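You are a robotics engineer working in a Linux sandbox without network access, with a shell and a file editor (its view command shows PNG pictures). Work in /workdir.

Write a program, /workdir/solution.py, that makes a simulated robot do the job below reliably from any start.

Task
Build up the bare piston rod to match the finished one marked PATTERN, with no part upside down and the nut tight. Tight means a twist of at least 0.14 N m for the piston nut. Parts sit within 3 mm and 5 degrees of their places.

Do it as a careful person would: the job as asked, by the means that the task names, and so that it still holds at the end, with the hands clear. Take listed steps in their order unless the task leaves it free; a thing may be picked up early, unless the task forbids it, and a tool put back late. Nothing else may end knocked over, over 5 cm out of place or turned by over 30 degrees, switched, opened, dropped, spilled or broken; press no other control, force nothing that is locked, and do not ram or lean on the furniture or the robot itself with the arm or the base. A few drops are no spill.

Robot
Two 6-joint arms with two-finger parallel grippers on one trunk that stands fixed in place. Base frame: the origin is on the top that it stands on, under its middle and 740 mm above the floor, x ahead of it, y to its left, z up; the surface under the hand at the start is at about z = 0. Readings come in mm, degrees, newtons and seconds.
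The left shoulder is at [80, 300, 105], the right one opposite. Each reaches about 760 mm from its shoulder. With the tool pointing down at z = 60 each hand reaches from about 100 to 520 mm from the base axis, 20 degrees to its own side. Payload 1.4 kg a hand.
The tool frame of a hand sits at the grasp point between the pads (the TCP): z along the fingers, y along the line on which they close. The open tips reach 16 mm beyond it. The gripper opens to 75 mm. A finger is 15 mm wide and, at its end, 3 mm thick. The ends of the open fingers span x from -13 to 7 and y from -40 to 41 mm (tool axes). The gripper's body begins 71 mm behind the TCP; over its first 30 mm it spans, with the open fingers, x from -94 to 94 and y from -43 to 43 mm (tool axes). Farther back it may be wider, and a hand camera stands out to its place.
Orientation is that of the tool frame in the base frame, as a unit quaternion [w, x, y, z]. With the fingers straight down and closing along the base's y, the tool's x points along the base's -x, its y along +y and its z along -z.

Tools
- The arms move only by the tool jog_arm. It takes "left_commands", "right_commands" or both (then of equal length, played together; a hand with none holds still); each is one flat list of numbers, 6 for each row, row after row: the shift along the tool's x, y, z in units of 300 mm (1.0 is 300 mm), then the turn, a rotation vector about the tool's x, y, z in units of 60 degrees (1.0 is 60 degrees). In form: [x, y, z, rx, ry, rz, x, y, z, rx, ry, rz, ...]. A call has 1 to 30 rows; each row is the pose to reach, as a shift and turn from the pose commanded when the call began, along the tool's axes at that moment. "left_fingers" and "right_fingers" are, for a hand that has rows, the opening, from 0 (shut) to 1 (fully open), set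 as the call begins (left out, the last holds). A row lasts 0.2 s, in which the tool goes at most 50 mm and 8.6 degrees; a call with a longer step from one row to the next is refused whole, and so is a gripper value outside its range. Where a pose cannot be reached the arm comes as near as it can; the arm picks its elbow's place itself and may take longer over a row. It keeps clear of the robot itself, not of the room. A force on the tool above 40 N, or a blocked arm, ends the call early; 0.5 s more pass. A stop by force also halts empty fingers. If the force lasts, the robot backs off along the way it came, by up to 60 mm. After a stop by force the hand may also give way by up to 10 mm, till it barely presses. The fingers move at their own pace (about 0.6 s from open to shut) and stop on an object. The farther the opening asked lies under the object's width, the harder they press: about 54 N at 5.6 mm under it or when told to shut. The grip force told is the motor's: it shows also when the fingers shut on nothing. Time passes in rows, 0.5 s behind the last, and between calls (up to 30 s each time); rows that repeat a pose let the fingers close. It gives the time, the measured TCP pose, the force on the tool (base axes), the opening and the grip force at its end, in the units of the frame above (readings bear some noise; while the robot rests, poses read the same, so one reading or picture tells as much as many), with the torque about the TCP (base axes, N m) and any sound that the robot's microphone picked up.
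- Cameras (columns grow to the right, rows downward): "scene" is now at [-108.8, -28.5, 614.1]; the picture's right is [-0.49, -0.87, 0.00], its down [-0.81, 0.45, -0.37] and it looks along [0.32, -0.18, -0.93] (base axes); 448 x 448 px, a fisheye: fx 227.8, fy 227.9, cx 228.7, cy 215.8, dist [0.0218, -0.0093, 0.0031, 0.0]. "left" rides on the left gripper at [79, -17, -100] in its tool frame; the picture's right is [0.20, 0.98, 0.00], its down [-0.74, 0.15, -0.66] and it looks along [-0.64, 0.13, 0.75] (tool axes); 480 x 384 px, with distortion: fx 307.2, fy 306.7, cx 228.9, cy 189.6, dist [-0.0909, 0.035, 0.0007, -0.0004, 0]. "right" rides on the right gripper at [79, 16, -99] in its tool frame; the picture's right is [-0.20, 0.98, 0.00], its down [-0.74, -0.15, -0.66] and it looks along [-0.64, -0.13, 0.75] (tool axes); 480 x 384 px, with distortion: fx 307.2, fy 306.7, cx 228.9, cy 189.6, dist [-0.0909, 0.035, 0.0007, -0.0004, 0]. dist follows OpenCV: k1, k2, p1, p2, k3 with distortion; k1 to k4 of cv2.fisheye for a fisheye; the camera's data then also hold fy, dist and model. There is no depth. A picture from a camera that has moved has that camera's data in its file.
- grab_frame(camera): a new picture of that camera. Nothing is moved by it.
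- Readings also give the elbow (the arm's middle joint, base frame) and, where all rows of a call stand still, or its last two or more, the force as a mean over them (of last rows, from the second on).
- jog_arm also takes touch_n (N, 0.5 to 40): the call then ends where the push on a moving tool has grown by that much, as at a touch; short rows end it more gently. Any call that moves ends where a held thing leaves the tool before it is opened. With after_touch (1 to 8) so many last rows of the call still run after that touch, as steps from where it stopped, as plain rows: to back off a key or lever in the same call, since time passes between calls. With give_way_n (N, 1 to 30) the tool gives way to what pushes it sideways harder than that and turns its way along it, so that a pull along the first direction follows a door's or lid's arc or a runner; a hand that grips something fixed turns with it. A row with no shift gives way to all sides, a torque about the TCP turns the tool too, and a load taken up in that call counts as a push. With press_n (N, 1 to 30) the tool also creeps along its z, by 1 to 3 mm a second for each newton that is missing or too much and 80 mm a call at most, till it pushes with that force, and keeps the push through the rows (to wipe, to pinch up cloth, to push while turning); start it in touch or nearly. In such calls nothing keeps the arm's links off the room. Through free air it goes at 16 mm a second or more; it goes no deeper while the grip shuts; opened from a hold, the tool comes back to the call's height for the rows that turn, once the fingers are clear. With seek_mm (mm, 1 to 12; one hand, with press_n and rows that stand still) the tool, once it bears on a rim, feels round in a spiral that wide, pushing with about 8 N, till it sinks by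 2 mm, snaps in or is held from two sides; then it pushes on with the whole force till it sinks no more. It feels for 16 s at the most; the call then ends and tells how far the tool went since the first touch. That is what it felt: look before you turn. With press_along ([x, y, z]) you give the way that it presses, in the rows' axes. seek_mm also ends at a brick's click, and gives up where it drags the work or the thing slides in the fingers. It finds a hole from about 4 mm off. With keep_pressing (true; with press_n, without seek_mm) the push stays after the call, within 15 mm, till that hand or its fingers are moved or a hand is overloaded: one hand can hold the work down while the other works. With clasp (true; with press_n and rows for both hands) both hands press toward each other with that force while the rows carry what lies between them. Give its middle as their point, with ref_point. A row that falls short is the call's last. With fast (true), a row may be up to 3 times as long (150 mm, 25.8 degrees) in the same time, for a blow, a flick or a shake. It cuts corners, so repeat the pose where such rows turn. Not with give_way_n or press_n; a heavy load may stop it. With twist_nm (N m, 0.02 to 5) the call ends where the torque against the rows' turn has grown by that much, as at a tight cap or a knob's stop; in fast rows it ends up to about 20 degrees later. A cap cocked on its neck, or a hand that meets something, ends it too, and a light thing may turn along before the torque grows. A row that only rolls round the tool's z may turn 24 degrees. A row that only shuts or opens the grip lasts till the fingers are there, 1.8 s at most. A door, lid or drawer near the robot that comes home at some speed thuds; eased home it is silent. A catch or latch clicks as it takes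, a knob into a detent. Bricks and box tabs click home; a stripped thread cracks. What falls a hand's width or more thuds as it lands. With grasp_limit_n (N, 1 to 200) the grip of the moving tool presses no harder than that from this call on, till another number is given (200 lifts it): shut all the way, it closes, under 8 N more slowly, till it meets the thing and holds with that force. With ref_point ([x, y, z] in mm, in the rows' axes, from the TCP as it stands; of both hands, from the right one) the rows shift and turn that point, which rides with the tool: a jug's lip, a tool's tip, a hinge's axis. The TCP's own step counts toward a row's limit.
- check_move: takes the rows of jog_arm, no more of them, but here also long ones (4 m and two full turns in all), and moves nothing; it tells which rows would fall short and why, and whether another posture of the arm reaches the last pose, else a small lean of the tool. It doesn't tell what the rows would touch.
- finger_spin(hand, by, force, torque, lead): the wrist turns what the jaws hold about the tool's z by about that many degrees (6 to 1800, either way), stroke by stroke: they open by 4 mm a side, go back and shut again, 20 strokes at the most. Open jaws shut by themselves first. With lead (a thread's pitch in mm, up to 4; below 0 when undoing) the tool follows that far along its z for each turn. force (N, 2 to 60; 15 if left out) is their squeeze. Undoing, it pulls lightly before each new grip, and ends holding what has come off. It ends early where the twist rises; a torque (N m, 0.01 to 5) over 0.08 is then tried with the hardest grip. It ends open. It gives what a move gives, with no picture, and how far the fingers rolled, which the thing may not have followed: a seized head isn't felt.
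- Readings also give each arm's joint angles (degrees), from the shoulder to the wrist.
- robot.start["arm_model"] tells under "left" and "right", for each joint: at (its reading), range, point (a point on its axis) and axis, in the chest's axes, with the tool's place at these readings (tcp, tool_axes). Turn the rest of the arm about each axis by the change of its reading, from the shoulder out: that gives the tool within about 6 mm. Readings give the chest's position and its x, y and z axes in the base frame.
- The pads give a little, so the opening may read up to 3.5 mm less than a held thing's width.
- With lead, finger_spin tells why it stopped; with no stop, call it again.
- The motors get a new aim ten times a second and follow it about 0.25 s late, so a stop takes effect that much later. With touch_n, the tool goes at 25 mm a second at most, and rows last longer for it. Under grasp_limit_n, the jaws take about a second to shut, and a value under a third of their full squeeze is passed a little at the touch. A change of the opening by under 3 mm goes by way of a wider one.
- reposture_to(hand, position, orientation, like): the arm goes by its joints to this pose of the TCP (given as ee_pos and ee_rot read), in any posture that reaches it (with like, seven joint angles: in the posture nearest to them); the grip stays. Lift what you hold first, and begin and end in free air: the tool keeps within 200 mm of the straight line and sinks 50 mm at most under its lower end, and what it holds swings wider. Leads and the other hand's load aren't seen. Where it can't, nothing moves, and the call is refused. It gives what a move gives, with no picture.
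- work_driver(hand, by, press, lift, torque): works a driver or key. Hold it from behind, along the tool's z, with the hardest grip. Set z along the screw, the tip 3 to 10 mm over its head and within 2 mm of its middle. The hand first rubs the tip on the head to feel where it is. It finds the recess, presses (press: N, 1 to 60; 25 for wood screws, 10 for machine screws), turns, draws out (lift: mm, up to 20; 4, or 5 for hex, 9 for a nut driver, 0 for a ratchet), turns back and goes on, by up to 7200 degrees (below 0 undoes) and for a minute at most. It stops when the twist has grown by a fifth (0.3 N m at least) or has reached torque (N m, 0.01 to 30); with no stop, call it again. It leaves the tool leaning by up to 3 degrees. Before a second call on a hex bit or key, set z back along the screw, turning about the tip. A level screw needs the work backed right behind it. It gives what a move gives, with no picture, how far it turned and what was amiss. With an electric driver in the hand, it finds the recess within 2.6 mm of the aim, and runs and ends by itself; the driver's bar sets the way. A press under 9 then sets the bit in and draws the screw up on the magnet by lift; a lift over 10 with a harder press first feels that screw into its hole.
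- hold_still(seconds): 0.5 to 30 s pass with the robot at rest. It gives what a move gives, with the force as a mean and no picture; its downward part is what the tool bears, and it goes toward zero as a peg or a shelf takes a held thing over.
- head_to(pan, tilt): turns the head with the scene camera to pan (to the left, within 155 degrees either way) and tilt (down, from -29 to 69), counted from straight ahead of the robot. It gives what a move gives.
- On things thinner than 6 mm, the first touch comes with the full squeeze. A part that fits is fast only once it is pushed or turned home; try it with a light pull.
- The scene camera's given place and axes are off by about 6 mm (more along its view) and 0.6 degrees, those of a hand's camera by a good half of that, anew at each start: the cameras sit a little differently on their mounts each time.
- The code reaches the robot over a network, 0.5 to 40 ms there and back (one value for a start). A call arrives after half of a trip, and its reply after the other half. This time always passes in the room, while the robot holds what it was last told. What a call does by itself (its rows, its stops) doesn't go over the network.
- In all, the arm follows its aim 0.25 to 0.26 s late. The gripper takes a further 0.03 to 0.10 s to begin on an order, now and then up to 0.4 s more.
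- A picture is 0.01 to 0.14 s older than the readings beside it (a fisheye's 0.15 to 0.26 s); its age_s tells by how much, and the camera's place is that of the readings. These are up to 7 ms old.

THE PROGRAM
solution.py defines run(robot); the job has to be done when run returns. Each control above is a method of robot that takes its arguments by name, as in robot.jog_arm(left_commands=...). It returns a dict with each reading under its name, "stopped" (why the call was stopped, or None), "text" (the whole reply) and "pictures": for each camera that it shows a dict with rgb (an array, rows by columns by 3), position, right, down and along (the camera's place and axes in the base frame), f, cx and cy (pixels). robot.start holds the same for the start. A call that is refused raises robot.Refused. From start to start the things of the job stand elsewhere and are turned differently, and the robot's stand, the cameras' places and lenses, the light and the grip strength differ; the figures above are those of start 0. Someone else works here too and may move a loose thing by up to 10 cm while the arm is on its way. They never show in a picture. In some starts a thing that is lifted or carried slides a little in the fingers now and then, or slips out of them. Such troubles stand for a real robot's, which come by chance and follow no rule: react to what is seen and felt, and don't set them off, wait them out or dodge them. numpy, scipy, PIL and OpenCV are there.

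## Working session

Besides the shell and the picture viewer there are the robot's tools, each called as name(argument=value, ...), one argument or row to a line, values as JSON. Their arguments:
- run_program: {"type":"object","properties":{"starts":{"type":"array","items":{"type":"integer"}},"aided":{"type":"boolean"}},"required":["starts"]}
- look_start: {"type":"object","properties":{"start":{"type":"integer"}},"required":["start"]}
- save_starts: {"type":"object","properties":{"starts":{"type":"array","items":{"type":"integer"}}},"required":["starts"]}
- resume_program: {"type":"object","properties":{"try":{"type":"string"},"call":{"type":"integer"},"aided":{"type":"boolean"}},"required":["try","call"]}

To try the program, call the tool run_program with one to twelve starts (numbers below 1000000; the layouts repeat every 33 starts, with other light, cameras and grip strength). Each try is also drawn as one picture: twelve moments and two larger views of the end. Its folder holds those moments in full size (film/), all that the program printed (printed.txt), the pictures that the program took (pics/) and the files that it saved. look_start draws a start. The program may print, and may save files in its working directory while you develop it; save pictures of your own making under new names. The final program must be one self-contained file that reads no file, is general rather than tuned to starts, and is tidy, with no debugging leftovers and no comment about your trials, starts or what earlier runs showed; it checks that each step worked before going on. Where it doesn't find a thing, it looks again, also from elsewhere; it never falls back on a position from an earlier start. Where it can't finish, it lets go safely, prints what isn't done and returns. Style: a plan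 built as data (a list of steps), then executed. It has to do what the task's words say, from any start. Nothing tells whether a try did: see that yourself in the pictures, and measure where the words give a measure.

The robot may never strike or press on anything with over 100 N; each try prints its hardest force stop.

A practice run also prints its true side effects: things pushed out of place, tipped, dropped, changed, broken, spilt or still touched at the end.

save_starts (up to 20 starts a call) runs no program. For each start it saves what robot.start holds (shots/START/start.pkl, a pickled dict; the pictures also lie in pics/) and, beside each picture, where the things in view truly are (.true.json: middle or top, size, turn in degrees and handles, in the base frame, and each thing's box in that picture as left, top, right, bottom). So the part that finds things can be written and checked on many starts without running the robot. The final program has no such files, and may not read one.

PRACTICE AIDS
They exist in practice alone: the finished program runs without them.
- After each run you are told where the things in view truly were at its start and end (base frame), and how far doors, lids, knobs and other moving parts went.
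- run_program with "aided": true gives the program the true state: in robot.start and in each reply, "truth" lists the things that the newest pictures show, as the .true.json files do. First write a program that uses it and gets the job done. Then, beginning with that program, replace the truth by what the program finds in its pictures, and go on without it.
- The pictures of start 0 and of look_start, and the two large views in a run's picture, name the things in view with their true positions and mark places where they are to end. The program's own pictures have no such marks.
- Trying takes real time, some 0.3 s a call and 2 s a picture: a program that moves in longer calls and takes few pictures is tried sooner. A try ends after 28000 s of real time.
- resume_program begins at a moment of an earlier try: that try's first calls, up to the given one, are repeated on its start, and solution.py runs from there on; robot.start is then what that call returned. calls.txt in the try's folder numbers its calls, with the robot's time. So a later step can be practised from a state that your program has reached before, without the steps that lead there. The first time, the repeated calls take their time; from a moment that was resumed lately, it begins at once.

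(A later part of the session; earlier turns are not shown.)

View /workdir/dev/m.png

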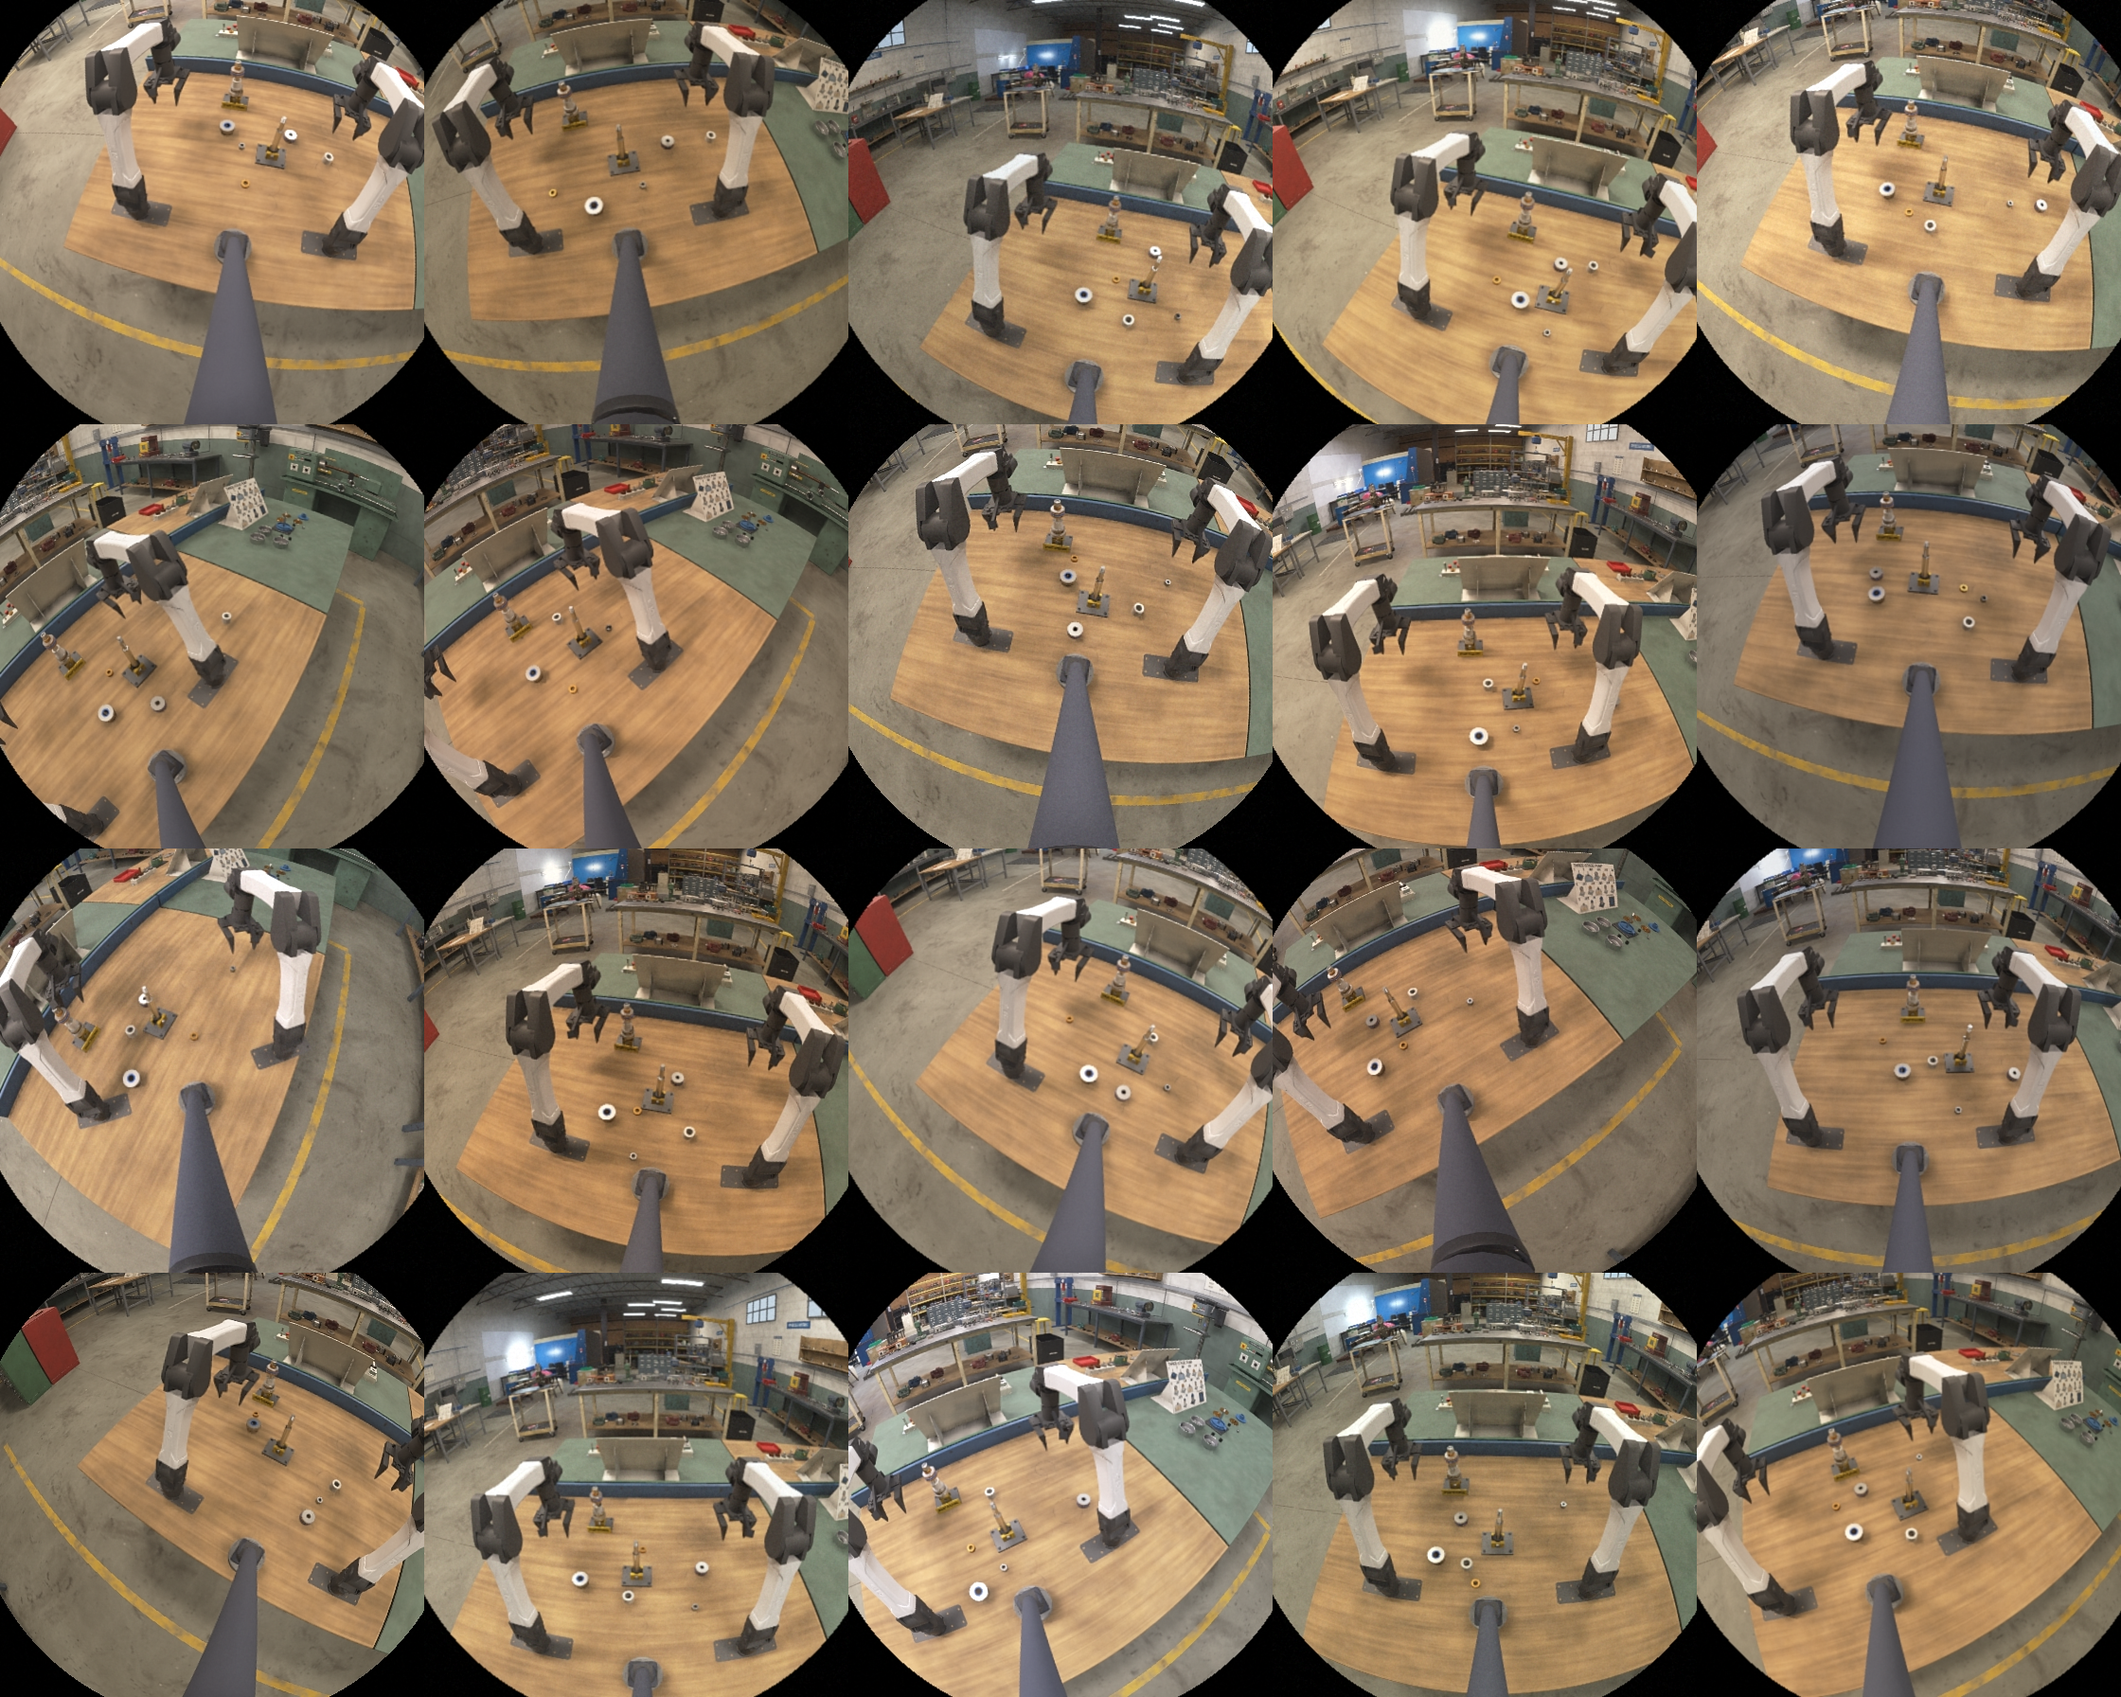

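```bash
cd /workdir; cat > dev/kin.py <<'EOF'
import numpy as np, pickle
from scipy.spatial.transform import Rotation as Rot
from scipy.optimize import least_squares
class Kin:
    def __init__(s, start, side):
        m=start['arm_model'][side]
        s.at=np.array(m['at']); s.rng=np.array(m['range']); s.pt=np.array(m['point']); s.ax=np.array(m['axis'])
        s.tcp=np.array(m['tcp']); s.R=np.array(m['tool_axes']).T
        s.chest=np.array(start['chest position'])
        s.idx=[0,1,3,4,5,6]
    def fk(s,q,joints=False):
        R=np.eye(3); t=np.zeros(3); P=[]
        for k,i in enumerate(s.idx):
            a=s.ax[i]/np.linalg.norm(s.ax[i])
            P.append(R@s.pt[i]+t+s.chest)
            Ri=Rot.from_rotvec(a*np.radians(q[k]-s.at[i])).as_matrix()
            t=R@(s.pt[i]-Ri@s.pt[i])+t; R=R@Ri
        if joints: return R@s.tcp+t+s.chest,R@s.R,P
        return R@s.tcp+t+s.chest,R@s.R
    def ik(s,p,R,q0=None,lim=True):
        q0=s.at[s.idx] if q0 is None else q0
        def f(q):
            pp,RR=s.fk(q); return np.r_[pp-p,100*Rot.from_matrix(RR@R.T).as_rotvec()]
        r=least_squares(f,q0,bounds=(s.rng[s.idx,0],s.rng[s.idx,1]) if lim else (-np.inf,np.inf))
        return r.x,np.linalg.norm(r.fun)
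EOF
cat > dev/t1.py <<'EOF'
import sys; sys.path.insert(0,'dev')
from kin import *
np.set_printoptions(precision=1,suppress=True,linewidth=200)
d=pickle.load(open('shots/1/start.pkl','rb'))
k=Kin(d,'left')
D=np.diag([-1,1,-1.])
def Ry(a): return Rot.from_euler('y',a,degrees=True).as_matrix()
for pitch in (0,15,30,45,60,90):
  print('pitch fwd',pitch)
  for z in (10,50,100,150,180,200,220,250):
    row=[]
    for r in (100,150,200,250,300,350,400,450,500,550,600):
        q,e=k.ik(np.array([60+r,300,z]),Ry(-pitch)@D)
        row.append(f'{q[3]:4.0f}' if e<1 else '   .')
    print(z,'\t',' '.join(row))
EOF
python3 dev/t1.py
```

```text
pitch fwd 0
10 	   54   49   48   49   52   57   65   77    .    .    .
50 	   65   60   58   59   61   66   73   88    .    .    .
100 	   77   72   70   70   72   76   85    .    .    .    .
150 	   88   84   81   81   83   88    .    .    .    .    .
180 	    .    .   88   88    .    .    .    .    .    .    .
200 	    .    .    .    .    .    .    .    .    .    .    .
220 	    .    .    .    .    .    .    .    .    .    .    .
250 	    .    .    .    .    .    .    .    .    .    .    .
pitch fwd 15
10 	   53   42   36   34   35   37   42   48   58    .    .
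50 	   63   53   47   44   44   46   50   56   68    .    .
100 	   73   65   59   56   55   57   61   68   88    .    .
150 	   82   75   70   68   67   68   73   82    .    .    .
180 	   88   81   77   74   74   76   81    .    .    .    .
200 	    .   85   81   79   79   81   87    .    .    .    .
220 	    .    .   86   83   84   87    .    .    .    .    .
250 	    .    .    .    .    .    .    .    .    .    .    .
pitch fwd 30
10 	   57   38   25   18   16   16   18   23   29   37   60
50 	   63   48   37   30   26   26   27   31   37   46    .
100 	   70   58   49   42   39   37   38   42   47   59    .
150 	   77   67   59   53   50   49   50   53   60    .    .
180 	   81   72   65   60   57   56   57   61   70    .    .
200 	   84   76   69   64   61   60   62   66   80    .    .
220 	   87   79   73   68   66   65   67   72    .    .    .
250 	    .   85   79   75   73   73   75   86    .    .    .
pitch fwd 45
10 	    .   41   17    2   -6   -8   -7   -4    1    7   16
50 	    .   47   28   15    7    4    3    5    9   15   23
100 	   68   53   39   28   21   17   16   17   20   25   34
150 	   72   59   48   39   33   29   27   28   31   36   48
180 	   74   63   53   45   39   36   34   35   38   44    .
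200 	   76   66   57   49   44   40   39   39   42   50    .
220 	   79   69   60   53   48   44   43   44   48   57    .
250 	   82   73   65   59   54   51   50   52   56    .    .
pitch fwd 60
10 	    .    .    .    .  -33  -36  -36  -32  -28  -22  -15
50 	    .    .   25   -0  -15  -22  -23  -22  -19  -14   -8
100 	    .   51   31   14    2   -6   -9  -10   -8   -4    2
150 	   67   53   38   25   14    7    3    2    3    6   12
180 	   68   55   42   30   21   14   11    9   10   13   19
200 	   69   57   45   34   25   19   15   14   15   18   23
220 	   70   58   47   37   29   23   20   18   19   22   29
250 	   72   62   52   43   35   30   26   25   26   30   38
pitch fwd 90
10 	    .    .    .    .    .    .    .    .    .  -81  -72
50 	    .    .    .    .    .    .    .  -88  -81  -74  -66
100 	    .    .    .    .    .  -76  -76  -73  -69  -64  -57
150 	    .    .    .   -5  -34  -50  -57  -58  -56  -53  -48
180 	    .    .    .   -1  -24  -38  -46  -49  -48  -46  -42
200 	    .    .    .    1  -18  -32  -40  -43  -43  -41  -38
220 	    .    .   22    4  -13  -26  -34  -38  -38  -37  -33
250 	    .    .   23    7   -7  -18  -26  -30  -31  -30  -27
```

```bash
cd /workdir; cat > dev/lib0.py <<'EOF'
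import numpy as np, pickle, json
from scipy.spatial.transform import Rotation as Rot
np.set_printoptions(precision=1,suppress=True,linewidth=200)
DOWN=np.diag([-1,1,-1.])
def Rz(a): return Rot.from_euler('z',a,degrees=True).as_matrix()
def Ry(a): return Rot.from_euler('y',a,degrees=True).as_matrix()
def Rx(a): return Rot.from_euler('x',a,degrees=True).as_matrix()
def q2R(q): return Rot.from_quat([q[1],q[2],q[3],q[0]]).as_matrix()
def R2q(R):
    q=Rot.from_matrix(R).as_quat(); return [float(q[3]),float(q[0]),float(q[1]),float(q[2])]
def tool(az,pitch,roll=0): return Rz(az)@Ry(-pitch)@DOWN@Rz(roll)
class Arm:
    def __init__(s,robot,side):
        s.robot=robot; s.side=side; s.r=robot.start
    def pose(s): return np.array(s.r[s.side+'_ee_pos'],float), q2R(s.r[s.side+'_ee_rot'])
    def go(s,p,R,step=30,fingers=None,**kw):
        p0,R0=s.pose()
        d=R0.T@(np.array(p,float)-p0); w=Rot.from_matrix(R0.T@R).as_rotvec(degrees=True)
        n=int(max(1,np.ceil(np.linalg.norm(d)/step),np.ceil(np.linalg.norm(w)/8)))
        rows=[]
        for i in range(1,n+1): rows+=list(d*i/n/300)+list(w*i/n/60)
        a={s.side+'_commands':[float(x) for x in rows]}
        if fingers is not None: a[s.side+'_fingers']=fingers
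        s.r=s.robot.jog_arm(**a,**kw)
        p1,R1=s.pose()
        print(s.side,'go',np.array(p,float),'->',p1,'rot err',Rot.from_matrix(R1@R.T).as_rotvec(degrees=True),s.r['stopped'],'F',s.r[s.side+'_force'],s.r[s.side+'_joint angles'],'pics',list(s.r.get('pictures',{})))
        return s.r
EOF
cat dev/lib0.py > solution.py; cat >> solution.py <<'EOF'
def run(robot):
    print(robot.start.keys()); print(robot.start.get('truth'))
    L=Arm(robot,'left'); R=Arm(robot,'right')
    r=L.go([330,300,200],tool(0,30))
    print(r['text']); print(r.keys())
    r=L.go([330,280,150],tool(-30,75))
    r=robot.grab_frame(camera='left'); print(r['text'], r.keys())
    r=L.go([430,230,170],tool(-30,110))
    robot.grab_frame(camera='left')
    r=L.go([430,230,100],tool(-30,90))
    robot.grab_frame(camera='left')
    r=R.go([300,-250,200],tool(30,40))
    r=R.go([270,-60,170],tool(50,90))
    robot.grab_frame(camera='right')
    r=robot.head_to(pan=0,tilt=55); print(r['text'])
    robot.grab_frame(camera='scene')
EOF
```

```text
(no output)
```

run_program(
  starts=[1],
  aided=true,
)

```text
start 1: the program ran to its end; ended at 11 s after 12 calls; force stops 0; side effects: none; picture: runs/004_start1/film.png
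truly, at the start (base frame, mm): cylinder gland middle [379.0, 230.0, 18.0], turned -77.0 degrees; stop tube middle [380.0, -68.0, 15.0], turned 16.0 degrees; banded piston middle [155.0, -223.0, 13.0], turned -26.0 degrees; cushion ring middle [300.0, 234.0, 6.0], turned -172.0 degrees; piston nut middle [390.0, -137.0, 9.0], turned -91.0 degrees
truly, at the end (base frame, mm): cylinder gland middle [379.0, 230.0, 18.0], turned -77.0 degrees; stop tube middle [380.0, -68.0, 15.0], turned 16.0 degrees; banded piston middle [155.0, -223.0, 13.0], turned -26.0 degrees; cushion ring middle [300.0, 234.0, 6.0], turned -172.0 degrees
3.0, 90.1, 0.0]
left_elbow: [8.1, 300.1, 359.1]
right_ee_pos: [397.2, -297.9, 131.7]
right_ee_rot: [-0.002, -0.006, 1.0, 0.002]
right_force: [-0.4, -0.2, 0.9]
right_torque: [0.01, -0.02, 0.0]
right_finger_gap: 75.0
right_grasp_force: 0.0
right_joint angles: [0.3, 24.9, 0.0, 72.6, 82.6, 89.8, -0.4]
right_elbow: [190.9, -299.1, 344.0]
left joints allow a turn about the tool's z of: [120.0, -120.0]
chest position: [-0.2, -0.1, 105.0]
chest axes: [[1.0, 0.0, 0.0], [0.0, 1.0, 0.0], [0.0, 0.0, 1.0]]
head pan, tilt: [-0.3, 53.3]
dict_keys(['stopped', 'text', 'clock', 'left_ee_pos', 'left_ee_rot', 'left_force', 'left_torque', 'left_finger_gap', 'left_grasp_force', 'left_joint angles', 'left_elbow', 'right_ee_pos', 'right_ee_rot', 'right_force', 'right_torque', 'right_finger_gap', 'right_grasp_force', 'right_joint angles', 'right_elbow', "left joints allow a turn about the tool's z of", 'chest position', 'chest axes', 'head pan, tilt', 'truth', 'pictures'])
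left go [330. 280. 150.] -> [329.8 280.8 151. ] rot err [ 0.2 -0.5  0. ] None F [0.0, -0.3, 1.0] [-21.6, -45.7, 0.0, 155.1, 3.4, 40.8, -18.1] pics []
taken dict_keys(['stopped', 'text', 'taken', 'truth', 'pictures'])
left go [430. 230. 170.] -> [408.5 240.5 169.5] rot err [3.7 5.9 0.1] None F [-0.5, 0.2, 0.7] [-7.5, -5.1, 0.0, 166.8, -88.0, 53.6, 9.6] pics []
left go [430. 230. 100.] -> [430.5 229.5 114. ] rot err [-1.2 -2.7 -0.5] None F [-9.9, 7.2, 19.3] [-3.8, 3.5, 0.0, 162.8, -79.9, 55.8, 1.7] pics []
right go [ 300. -250.  200.] -> [ 299.1 -251.4  198.3] rot err [-0.1  0.2 -0.3] None F [1.0, -1.1, 2.6] [4.1, -29.0, 0.0, 114.8, 57.2, 74.0, -20.2] pics []
right go [270. -60. 170.] -> [270.7 -58.8 170.4] rot err [ 0.2 -0.2  0.5] None F [1.3, 1.0, 0.9] [47.1, -41.9, 0.0, 166.1, -34.4, 86.6, 0.0] pics []
clock: 10.9
left_ee_pos: [430.7, 229.3, 114.2]
left_ee_rot: [0.701, 0.183, 0.663, -0.19]
left_force: [-8.8, 5.4, 16.6]
left_torque: [1.31, 2.77, -0.2]
left_finger_gap: 75.0
left_grasp_force: 0.1
left_joint angles: [-3.8, 3.5, 0.0, 162.8, -80.0, 55.8, 1.8]
left_elbow: [95.8, 302.2, 369.1]
right_ee_pos: [271.6, -59.0, 169.8]
right_ee_rot: [0.64, -0.301, 0.639, 0.301]
right_force: [-0.7, 0.0, 0.5]
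right_torque: [-0.03, 0.03, -0.03]
right_finger_gap: 75.0
right_grasp_force: 0.0
right_joint angles: [46.9, -41.6, 0.0, 166.1, -34.6, 86.6, 0.0]
right_elbow: [-45.8, -413.9, 302.1]
chest position: [-0.2, -0.1, 105.0]
chest axes: [[1.0, 0.0, 0.0002], [0.0, 1.0, 0.0002], [-0.0002, -0.0002, 1.0]]
head pan, tilt: [-0.1, 54.9]
```

```bash
cd /workdir; ls runs/004_start1 runs/004_start1/*/; cat runs/004_start1/calls.txt; head -c 2500 runs/004_start1/printed.txt
```

```text
runs/004_start1:
calls.txt
film
film.png
pics
printed.txt
solution.py

runs/004_start1/film/:
00_0s.png
01_0s.png
02_6s.png
03_6s.png
04_6s.png
05_6s.png
06_11s.png
07_11s.png
08_11s.png
09_11s.png
10_11s.png
11_11s.png

runs/004_start1/pics/:
000_left.json
000_left.png
000_right.json
000_right.png
000_scene.json
000_scene.png
003_left.json
003_left.png
005_left.json
005_left.png
008_left.json
008_left.png
011_right.json
011_right.png
013_scene.json
013_scene.png
1 1.4 s jog_arm
2 3.3 s jog_arm
3 3.3 s grab_frame
4 4.8 s jog_arm
5 4.8 s grab_frame
6 5.9 s jog_arm
7 5.9 s grab_frame
8 7.8 s jog_arm
9 9.8 s jog_arm
10 9.8 s grab_frame
11 10.9 s head_to
12 10.9 s grab_frame
dict_keys(['stopped', 'text', 'clock', 'left_ee_pos', 'left_ee_rot', 'left_force', 'left_torque', 'left_finger_gap', 'left_grasp_force', 'left_joint angles', 'left_elbow', 'right_ee_pos', 'right_ee_rot', 'right_force', 'right_torque', 'right_finger_gap', 'right_grasp_force', 'right_joint angles', 'right_elbow', 'chest position', 'chest axes', 'head pan, tilt', 'truth', 'pictures', 'arm_model'])
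[{'name': 'cylinder gland', 'centre': [379.0, 230.0, 18.0], 'size': [54.0, 54.0, 36.0], 'yaw': -77.0, 'tilt': 180, 'foot_top_z': [0.0, 36.0]}, {'name': 'stop tube', 'centre': [380.0, -68.0, 15.0], 'size': [34.0, 34.0, 30.0], 'yaw': 16.0, 'tilt': 0, 'foot_top_z': [0.0, 30.0]}, {'name': 'banded piston', 'centre': [155.0, -223.0, 13.0], 'size': [46.0, 46.0, 26.0], 'yaw': -26.0, 'tilt': 0, 'foot_top_z': [0.0, 26.0]}, {'name': 'cushion ring', 'centre': [300.0, 234.0, 6.0], 'size': [26.0, 26.0, 12.0], 'yaw': -172.0, 'tilt': 0, 'foot_top_z': [0.0, 12.0]}, {'name': 'piston nut', 'centre': [390.0, -137.0, 9.0], 'size': [19.0, 22.0, 18.0], 'yaw': -91.0, 'tilt': 0, 'foot_top_z': [0.0, 18.0]}]
left go [330. 300. 200.] -> [330.3 300.  199.3] rot err [0.  0.5 0. ] None F [1.0, -0.5, 1.8] [0.0, -15.9, 0.0, 103.3, 63.0, 90.1, 0.0] pics []
clock: 1.4
left_ee_pos: [330.3, 300.0, 199.3]
left_ee_rot: [0.255, 0.0, 0.967, 0.0]
left_force: [1.0, -0.5, 1.8]
left_torque: [0.02, 0.02, -0.01]
left_finger_gap: 75.0
left_grasp_force: 0.0
left_joint angles: [0.0, -15.9, 0.0, 103.3, 63.0, 90.1, 0.0]
left_elbow: [8.1, 300.1, 359.1]
right_ee_pos: [397.2, -297.9, 131.7]
right_ee_rot: [-0.002, -0.006, 1.0, 0.002]
right_force: [-0.4, -0.2, 0.9]
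right_torque: [0.01, -0.02, 0.0]
right_finger_gap: 75.0
right_grasp_force: 0.0
right_joint angles: [0.3, 24.9, 0.0, 72.6, 82.6, 89.8, -0.4]
right_elbow: [190.9, -299.1, 344.0]
left joints allow a turn about the tool's z of: [120.0, -120.0]
chest position: [-0.2, -0.1, 105.0]
chest axes: [[1.0, 0.0, 0.0], [0.0, 1.0, 0.0], [0.0, 0.0, 1.0]]
head pan, tilt: [-0.3, 53.3]
dict_keys(['stopped', 'text', 'clock', 'left_ee_pos', 'left_ee_rot', 'left_force', 'left_torque', 'left_finger_gap', 'left_grasp_force', 'left_joint angles', 'left_elbow', 'right_ee_pos', 'right_ee_rot', 'right_force', 'right_torque', 'right_finger_gap', 'right_grasp_force', 'right_joint angles', 'right_elbow', "left joints allow a turn about the tool's z of", 'chest position', 'chest axes', 'head pan, tilt', 'truth', 'pictures'])
left go [330. 280. 150.] -> [329.8 280.8 151. ] rot err [ 0.2 -0.5  0
```

View /workdir/runs/004_start1/film.png

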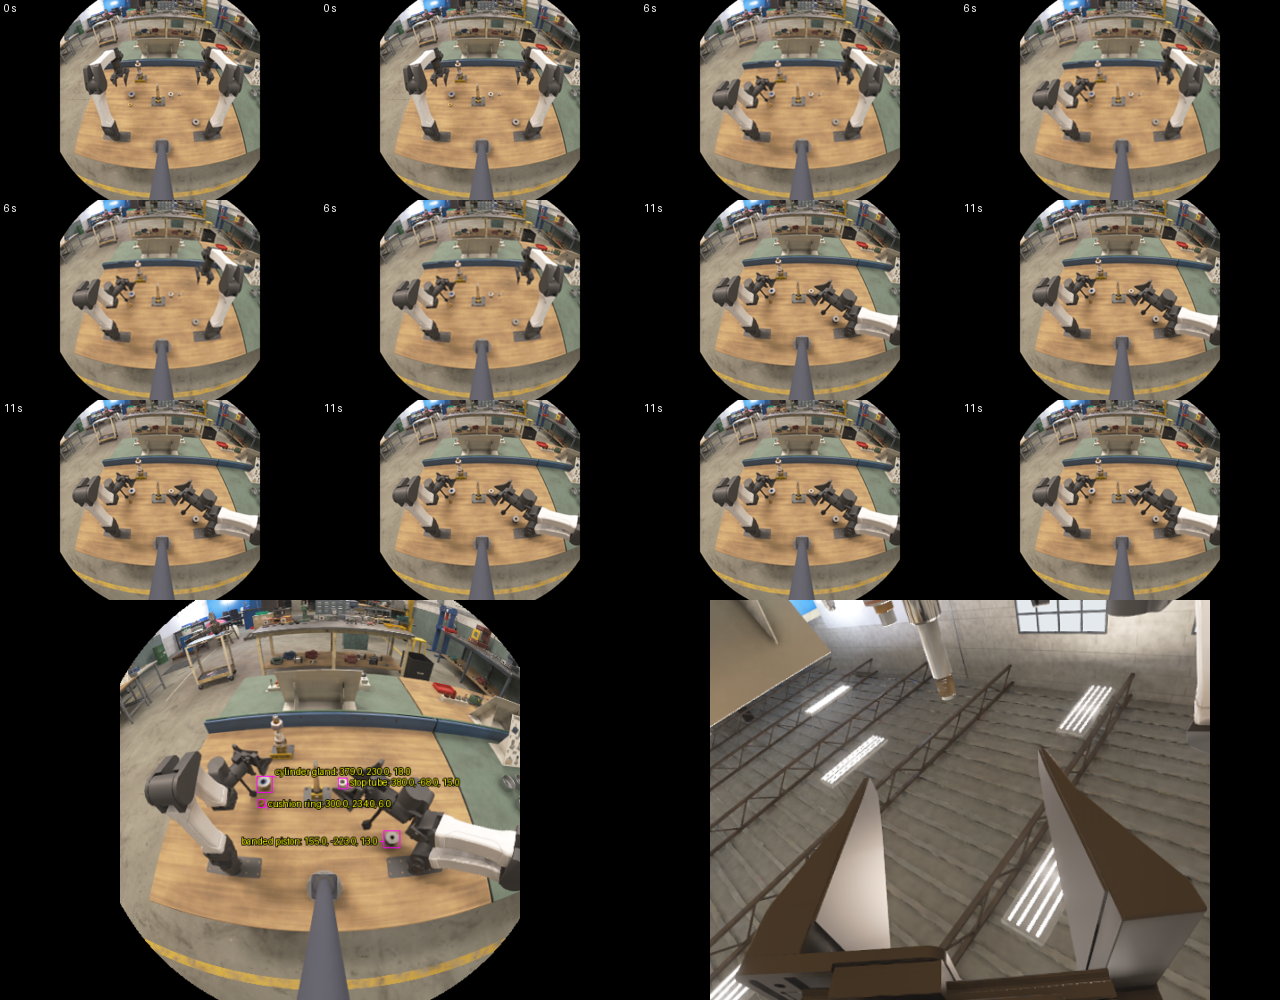

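```bash
cd /workdir; cat dev/lib0.py > solution.py; cat >> solution.py <<'EOF'
def run(robot):
    L=Arm(robot,'left'); R=Arm(robot,'right')
    def shot(side): robot.grab_frame(camera=side)
    L.go([380,280,160],tool(0,15)); shot('left')
    L.go([450,230,150],tool(-30,30)); shot('left')
    L.go([485,215,90],tool(-30,38)); shot('left')
    L.go([485,215,140],tool(-30,38)); shot('left')
    L.go([370,235,110],tool(-10,0)); shot('left')
    L.go([370,235,60],tool(-10,0)); shot('left')
    L.go([300,235,60],tool(-10,0)); shot('left')
    L.go([300,235,150],tool(-10,10))
    L.go([300,100,150],tool(-50,30)); shot('left')
    L.go([280,70,100],tool(-50,30)); shot('left')
    L.go([300,235,150],tool(-10,10))
    R.go([370,-137,60],tool(20,0)); shot('right')
    R.go([370,-75,70],tool(20,0)); shot('right')
    R.go([370,-137,120],tool(20,0)); shot('right')
    R.go([165,-223,80],tool(20,0)); shot('right')
    R.go([165,-223,50],tool(20,15)); shot('right')
EOF
cat > dev/mont.py <<'EOF'
import sys,glob,os
from PIL import Image, ImageDraw
def mont(files,out,cols=3,scale=1.0,crop=None):
    ims=[Image.open(f).convert('RGB') for f in files]
    if crop: ims=[i.crop(crop) for i in ims]
    w=int(max(i.width for i in ims)*scale); h=int(max(i.height for i in ims)*scale)
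    W=Image.new('RGB',(w*cols,h*((len(ims)+cols-1)//cols)))
    for k,(f,i) in enumerate(zip(files,ims)):
        i=i.resize((int(i.width*scale),int(i.height*scale)),Image.LANCZOS)
        ImageDraw.Draw(i).text((3,3),'/'.join(f.split('/')[-3::2]),fill=(255,255,0))
        W.paste(i,(w*(k%cols),h*(k//cols)))
    W.save(out)
if __name__=='__main__':
    mont(sys.argv[3:],'dev/m.png',int(sys.argv[1]),float(sys.argv[2]))
EOF
```

```text
(no output)
```

run_program(
  starts=[1],
  aided=true,
)

```text
start 1: the program ran to its end; ended at 21 s after 30 calls; force stops 0; side effects: none; picture: runs/005_start1/film.png
truly, at the start (base frame, mm): cylinder gland middle [379.0, 230.0, 18.0], turned -77.0 degrees; stop tube middle [380.0, -68.0, 15.0], turned 16.0 degrees; banded piston middle [155.0, -223.0, 13.0], turned -26.0 degrees; cushion ring middle [300.0, 234.0, 6.0], turned -172.0 degrees; piston nut middle [390.0, -137.0, 9.0], turned -91.0 degrees
truly, at the end (base frame, mm): cylinder gland middle [379.0, 230.0, 18.0], turned -77.0 degrees; stop tube middle [380.0, -68.0, 15.0], turned 16.0 degrees; banded piston middle [155.0, -223.0, 13.0], turned -26.0 degrees; cushion ring middle [300.0, 234.0, 6.0], turned -172.0 degrees; piston nut middle [390.0, -137.0, 9.0], turned -91.0 degrees
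left go [380. 280. 160.] -> [378.  279.9 160.7] rot err [-0.3  0.1 -0.3] None F [2.0, -0.3, 1.7] [3.5, 6.4, 0.0, 88.9, 69.7, 90.5, 3.2] pics []
left go [450. 230. 150.] -> [451. 231. 151.] rot err [ 0.2 -0.1  0.5] None F [-0.7, -0.1, 1.7] [7.7, 10.4, 0.0, 89.3, 51.9, 79.5, -19.2] pics []
left go [485. 215.  90.] -> [485.7 216.6  90.5] rot err [ 0.3 -0.  -0.4] None F [0.0, -0.8, 1.6] [7.7, 13.3, 0.0, 102.7, 28.3, 76.5, -18.4] pics []
left go [485. 215. 140.] -> [482.9 213.7 137.1] rot err [-0.2  0.1 -0.1] None F [0.8, -0.6, -0.2] [8.1, 11.5, 0.0, 94.2, 38.4, 76.5, -17.5] pics []
left go [370. 235. 110.] -> [372.5 232.6 109.9] rot err [-0.1 -0.2 -0.1] None F [2.6, 0.1, -0.1] [11.8, 20.0, 0.0, 84.4, 75.4, 89.9, 1.8] pics []
left go [370. 235.  60.] -> [369.4 234.9  61. ] rot err [0.  0.3 0.2] None F [-0.1, 0.3, 1.0] [11.6, 20.9, 0.0, 94.4, 65.0, 90.0, 1.9] pics []
left go [300. 235.  60.] -> [300.5 236.6  60.4] rot err [0.  0.2 0.1] None F [2.4, -0.6, 0.5] [14.0, 6.6, 0.0, 112.5, 61.1, 90.0, 4.1] pics []
left go [300. 235. 150.] -> [297.7 234.9 149.2] rot err [ 0.1 -0.1 -0. ] None F [0.9, 0.6, -1.8] [15.1, -5.1, 0.0, 103.1, 71.9, 91.0, 5.0] pics []
left go [300. 100. 150.] -> [301.8 100.9 150.3] rot err [0.  0.1 0.3] None F [-1.3, 1.7, -1.5] [37.8, -8.5, 0.0, 108.9, 50.2, 84.0, -10.3] pics []
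left go [280.  70. 100.] -> [280.6  69.6  98.8] rot err [ 0.  -0.4 -0.6] None F [-0.2, -0.3, 0.3] [45.7, -7.3, 0.0, 119.8, 37.3, 87.8, -4.4] pics []
left go [300. 235. 150.] -> [297.4 234.1 149.4] rot err [-0.   0.2  0.2] None F [0.1, -0.8, -0.3] [15.2, -4.8, 0.0, 102.8, 72.3, 90.8, 5.3] pics []
right go [ 370. -137.   60.] -> [ 367.5 -138.4   60. ] rot err [ 0.2  0.  -0.1] None F [-2.4, -0.8, -0.7] [26.8, 27.5, 0.0, 85.1, 67.4, 89.8, 6.9] pics []
right go [370. -75.  70.] -> [371.3 -72.6  67.8] rot err [-0.1  0.1  0. ] None F [-2.4, -0.4, -1.2] [34.6, 36.3, 0.0, 69.6, 74.2, 90.1, 14.5] pics []
right go [ 370. -137.  120.] -> [ 368.6 -136.2  121.1] rot err [-0.2  0.1 -0.3] None F [1.6, 0.3, -0.7] [27.1, 27.7, 0.0, 71.0, 81.5, 90.2, 7.4] pics []
right go [ 165. -223.   80.] -> [ 170.  -224.5   79.1] rot err [ 0.2 -0.3  0.5] None F [1.6, 1.3, 1.0] [31.1, -21.2, 0.0, 132.1, 68.7, 90.1, 10.6] pics []
right go [ 165. -223.   50.] -> [ 164.9 -224.1   59. ] rot err [-1.2  4.3 -0.1] None F [1.3, -0.4, 1.1] [34.0, -32.9, 0.0, 142.0, 60.5, 92.1, 13.9] pics []
```

```bash
cd /workdir; ls runs/005_start1/pics/*.png | tail -14; python3 dev/mont.py 3 1.3 $(ls runs/005_start1/pics/*_left.png | tail -9)
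```

```text
runs/005_start1/pics/002_left.png
runs/005_start1/pics/004_left.png
runs/005_start1/pics/006_left.png
runs/005_start1/pics/008_left.png
runs/005_start1/pics/011_left.png
runs/005_start1/pics/013_left.png
runs/005_start1/pics/015_left.png
runs/005_start1/pics/019_left.png
runs/005_start1/pics/021_left.png
runs/005_start1/pics/024_right.png
runs/005_start1/pics/027_right.png
runs/005_start1/pics/029_right.png
runs/005_start1/pics/031_right.png
runs/005_start1/pics/033_right.png
```

View /workdir/dev/m.png

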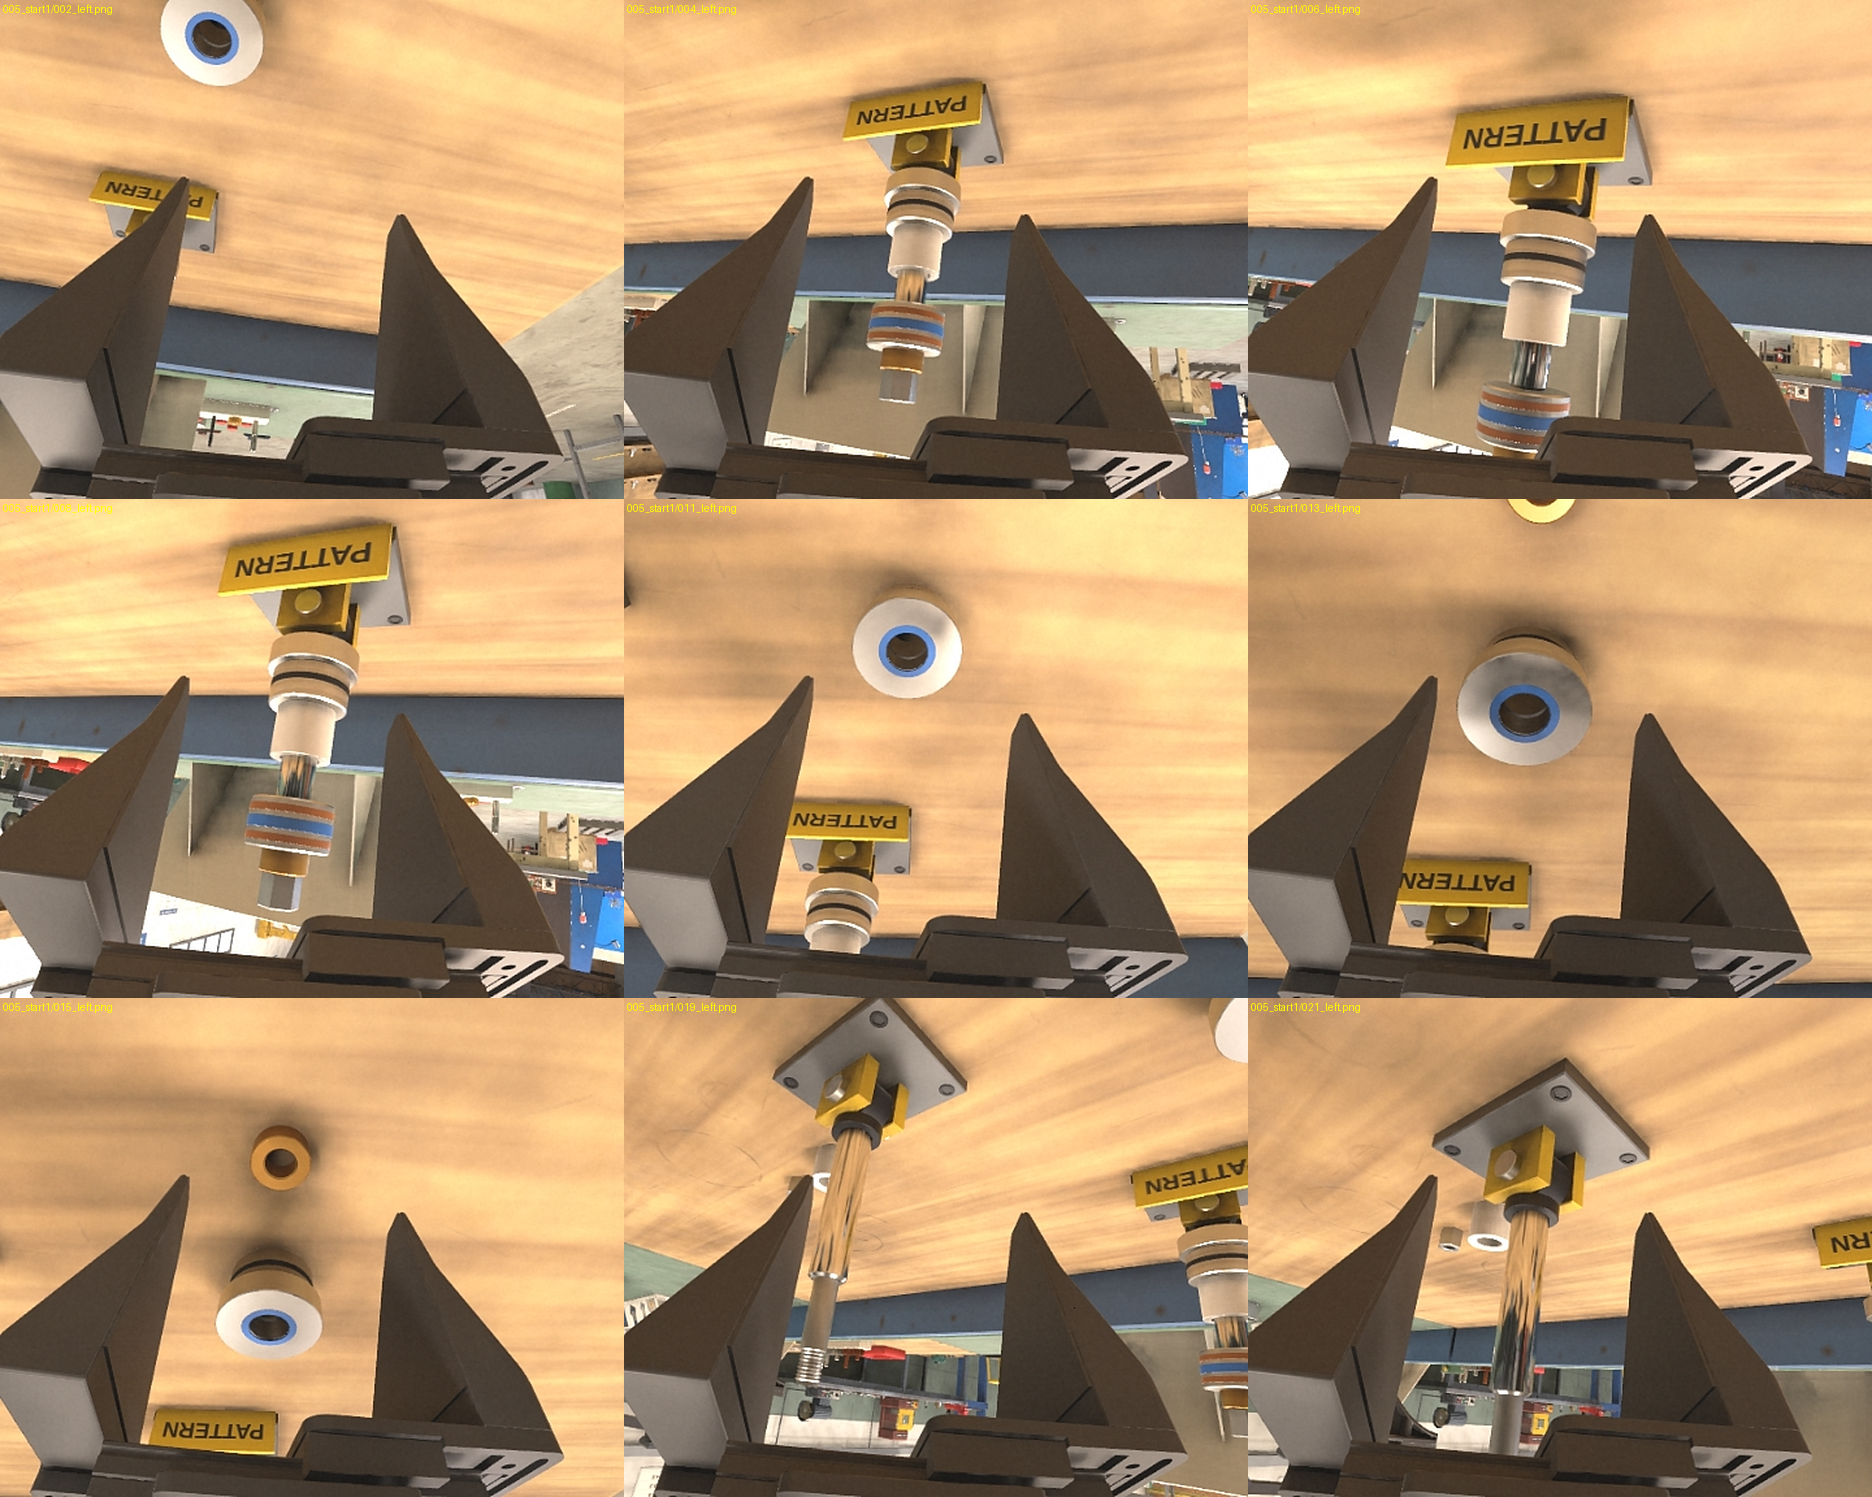

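```bash
cd /workdir; python3 dev/mont.py 3 1.3 $(ls runs/005_start1/pics/*_right.png | tail -5); python3 -c "
from PIL import Image
a=Image.open('runs/005_start1/pics/008_left.png').crop((150,10,330,330)).rotate(180).resize((720,1280),Image.LANCZOS)
b=Image.open('runs/005_start1/pics/019_left.png').crop((100,0,280,320)).rotate(180).resize((720,1280),Image.LANCZOS)
W=Image.new('RGB',(1440,1280));W.paste(a,(0,0));W.paste(b,(720,0));W.save('dev/z.png')"
```

```text
(no output)
```

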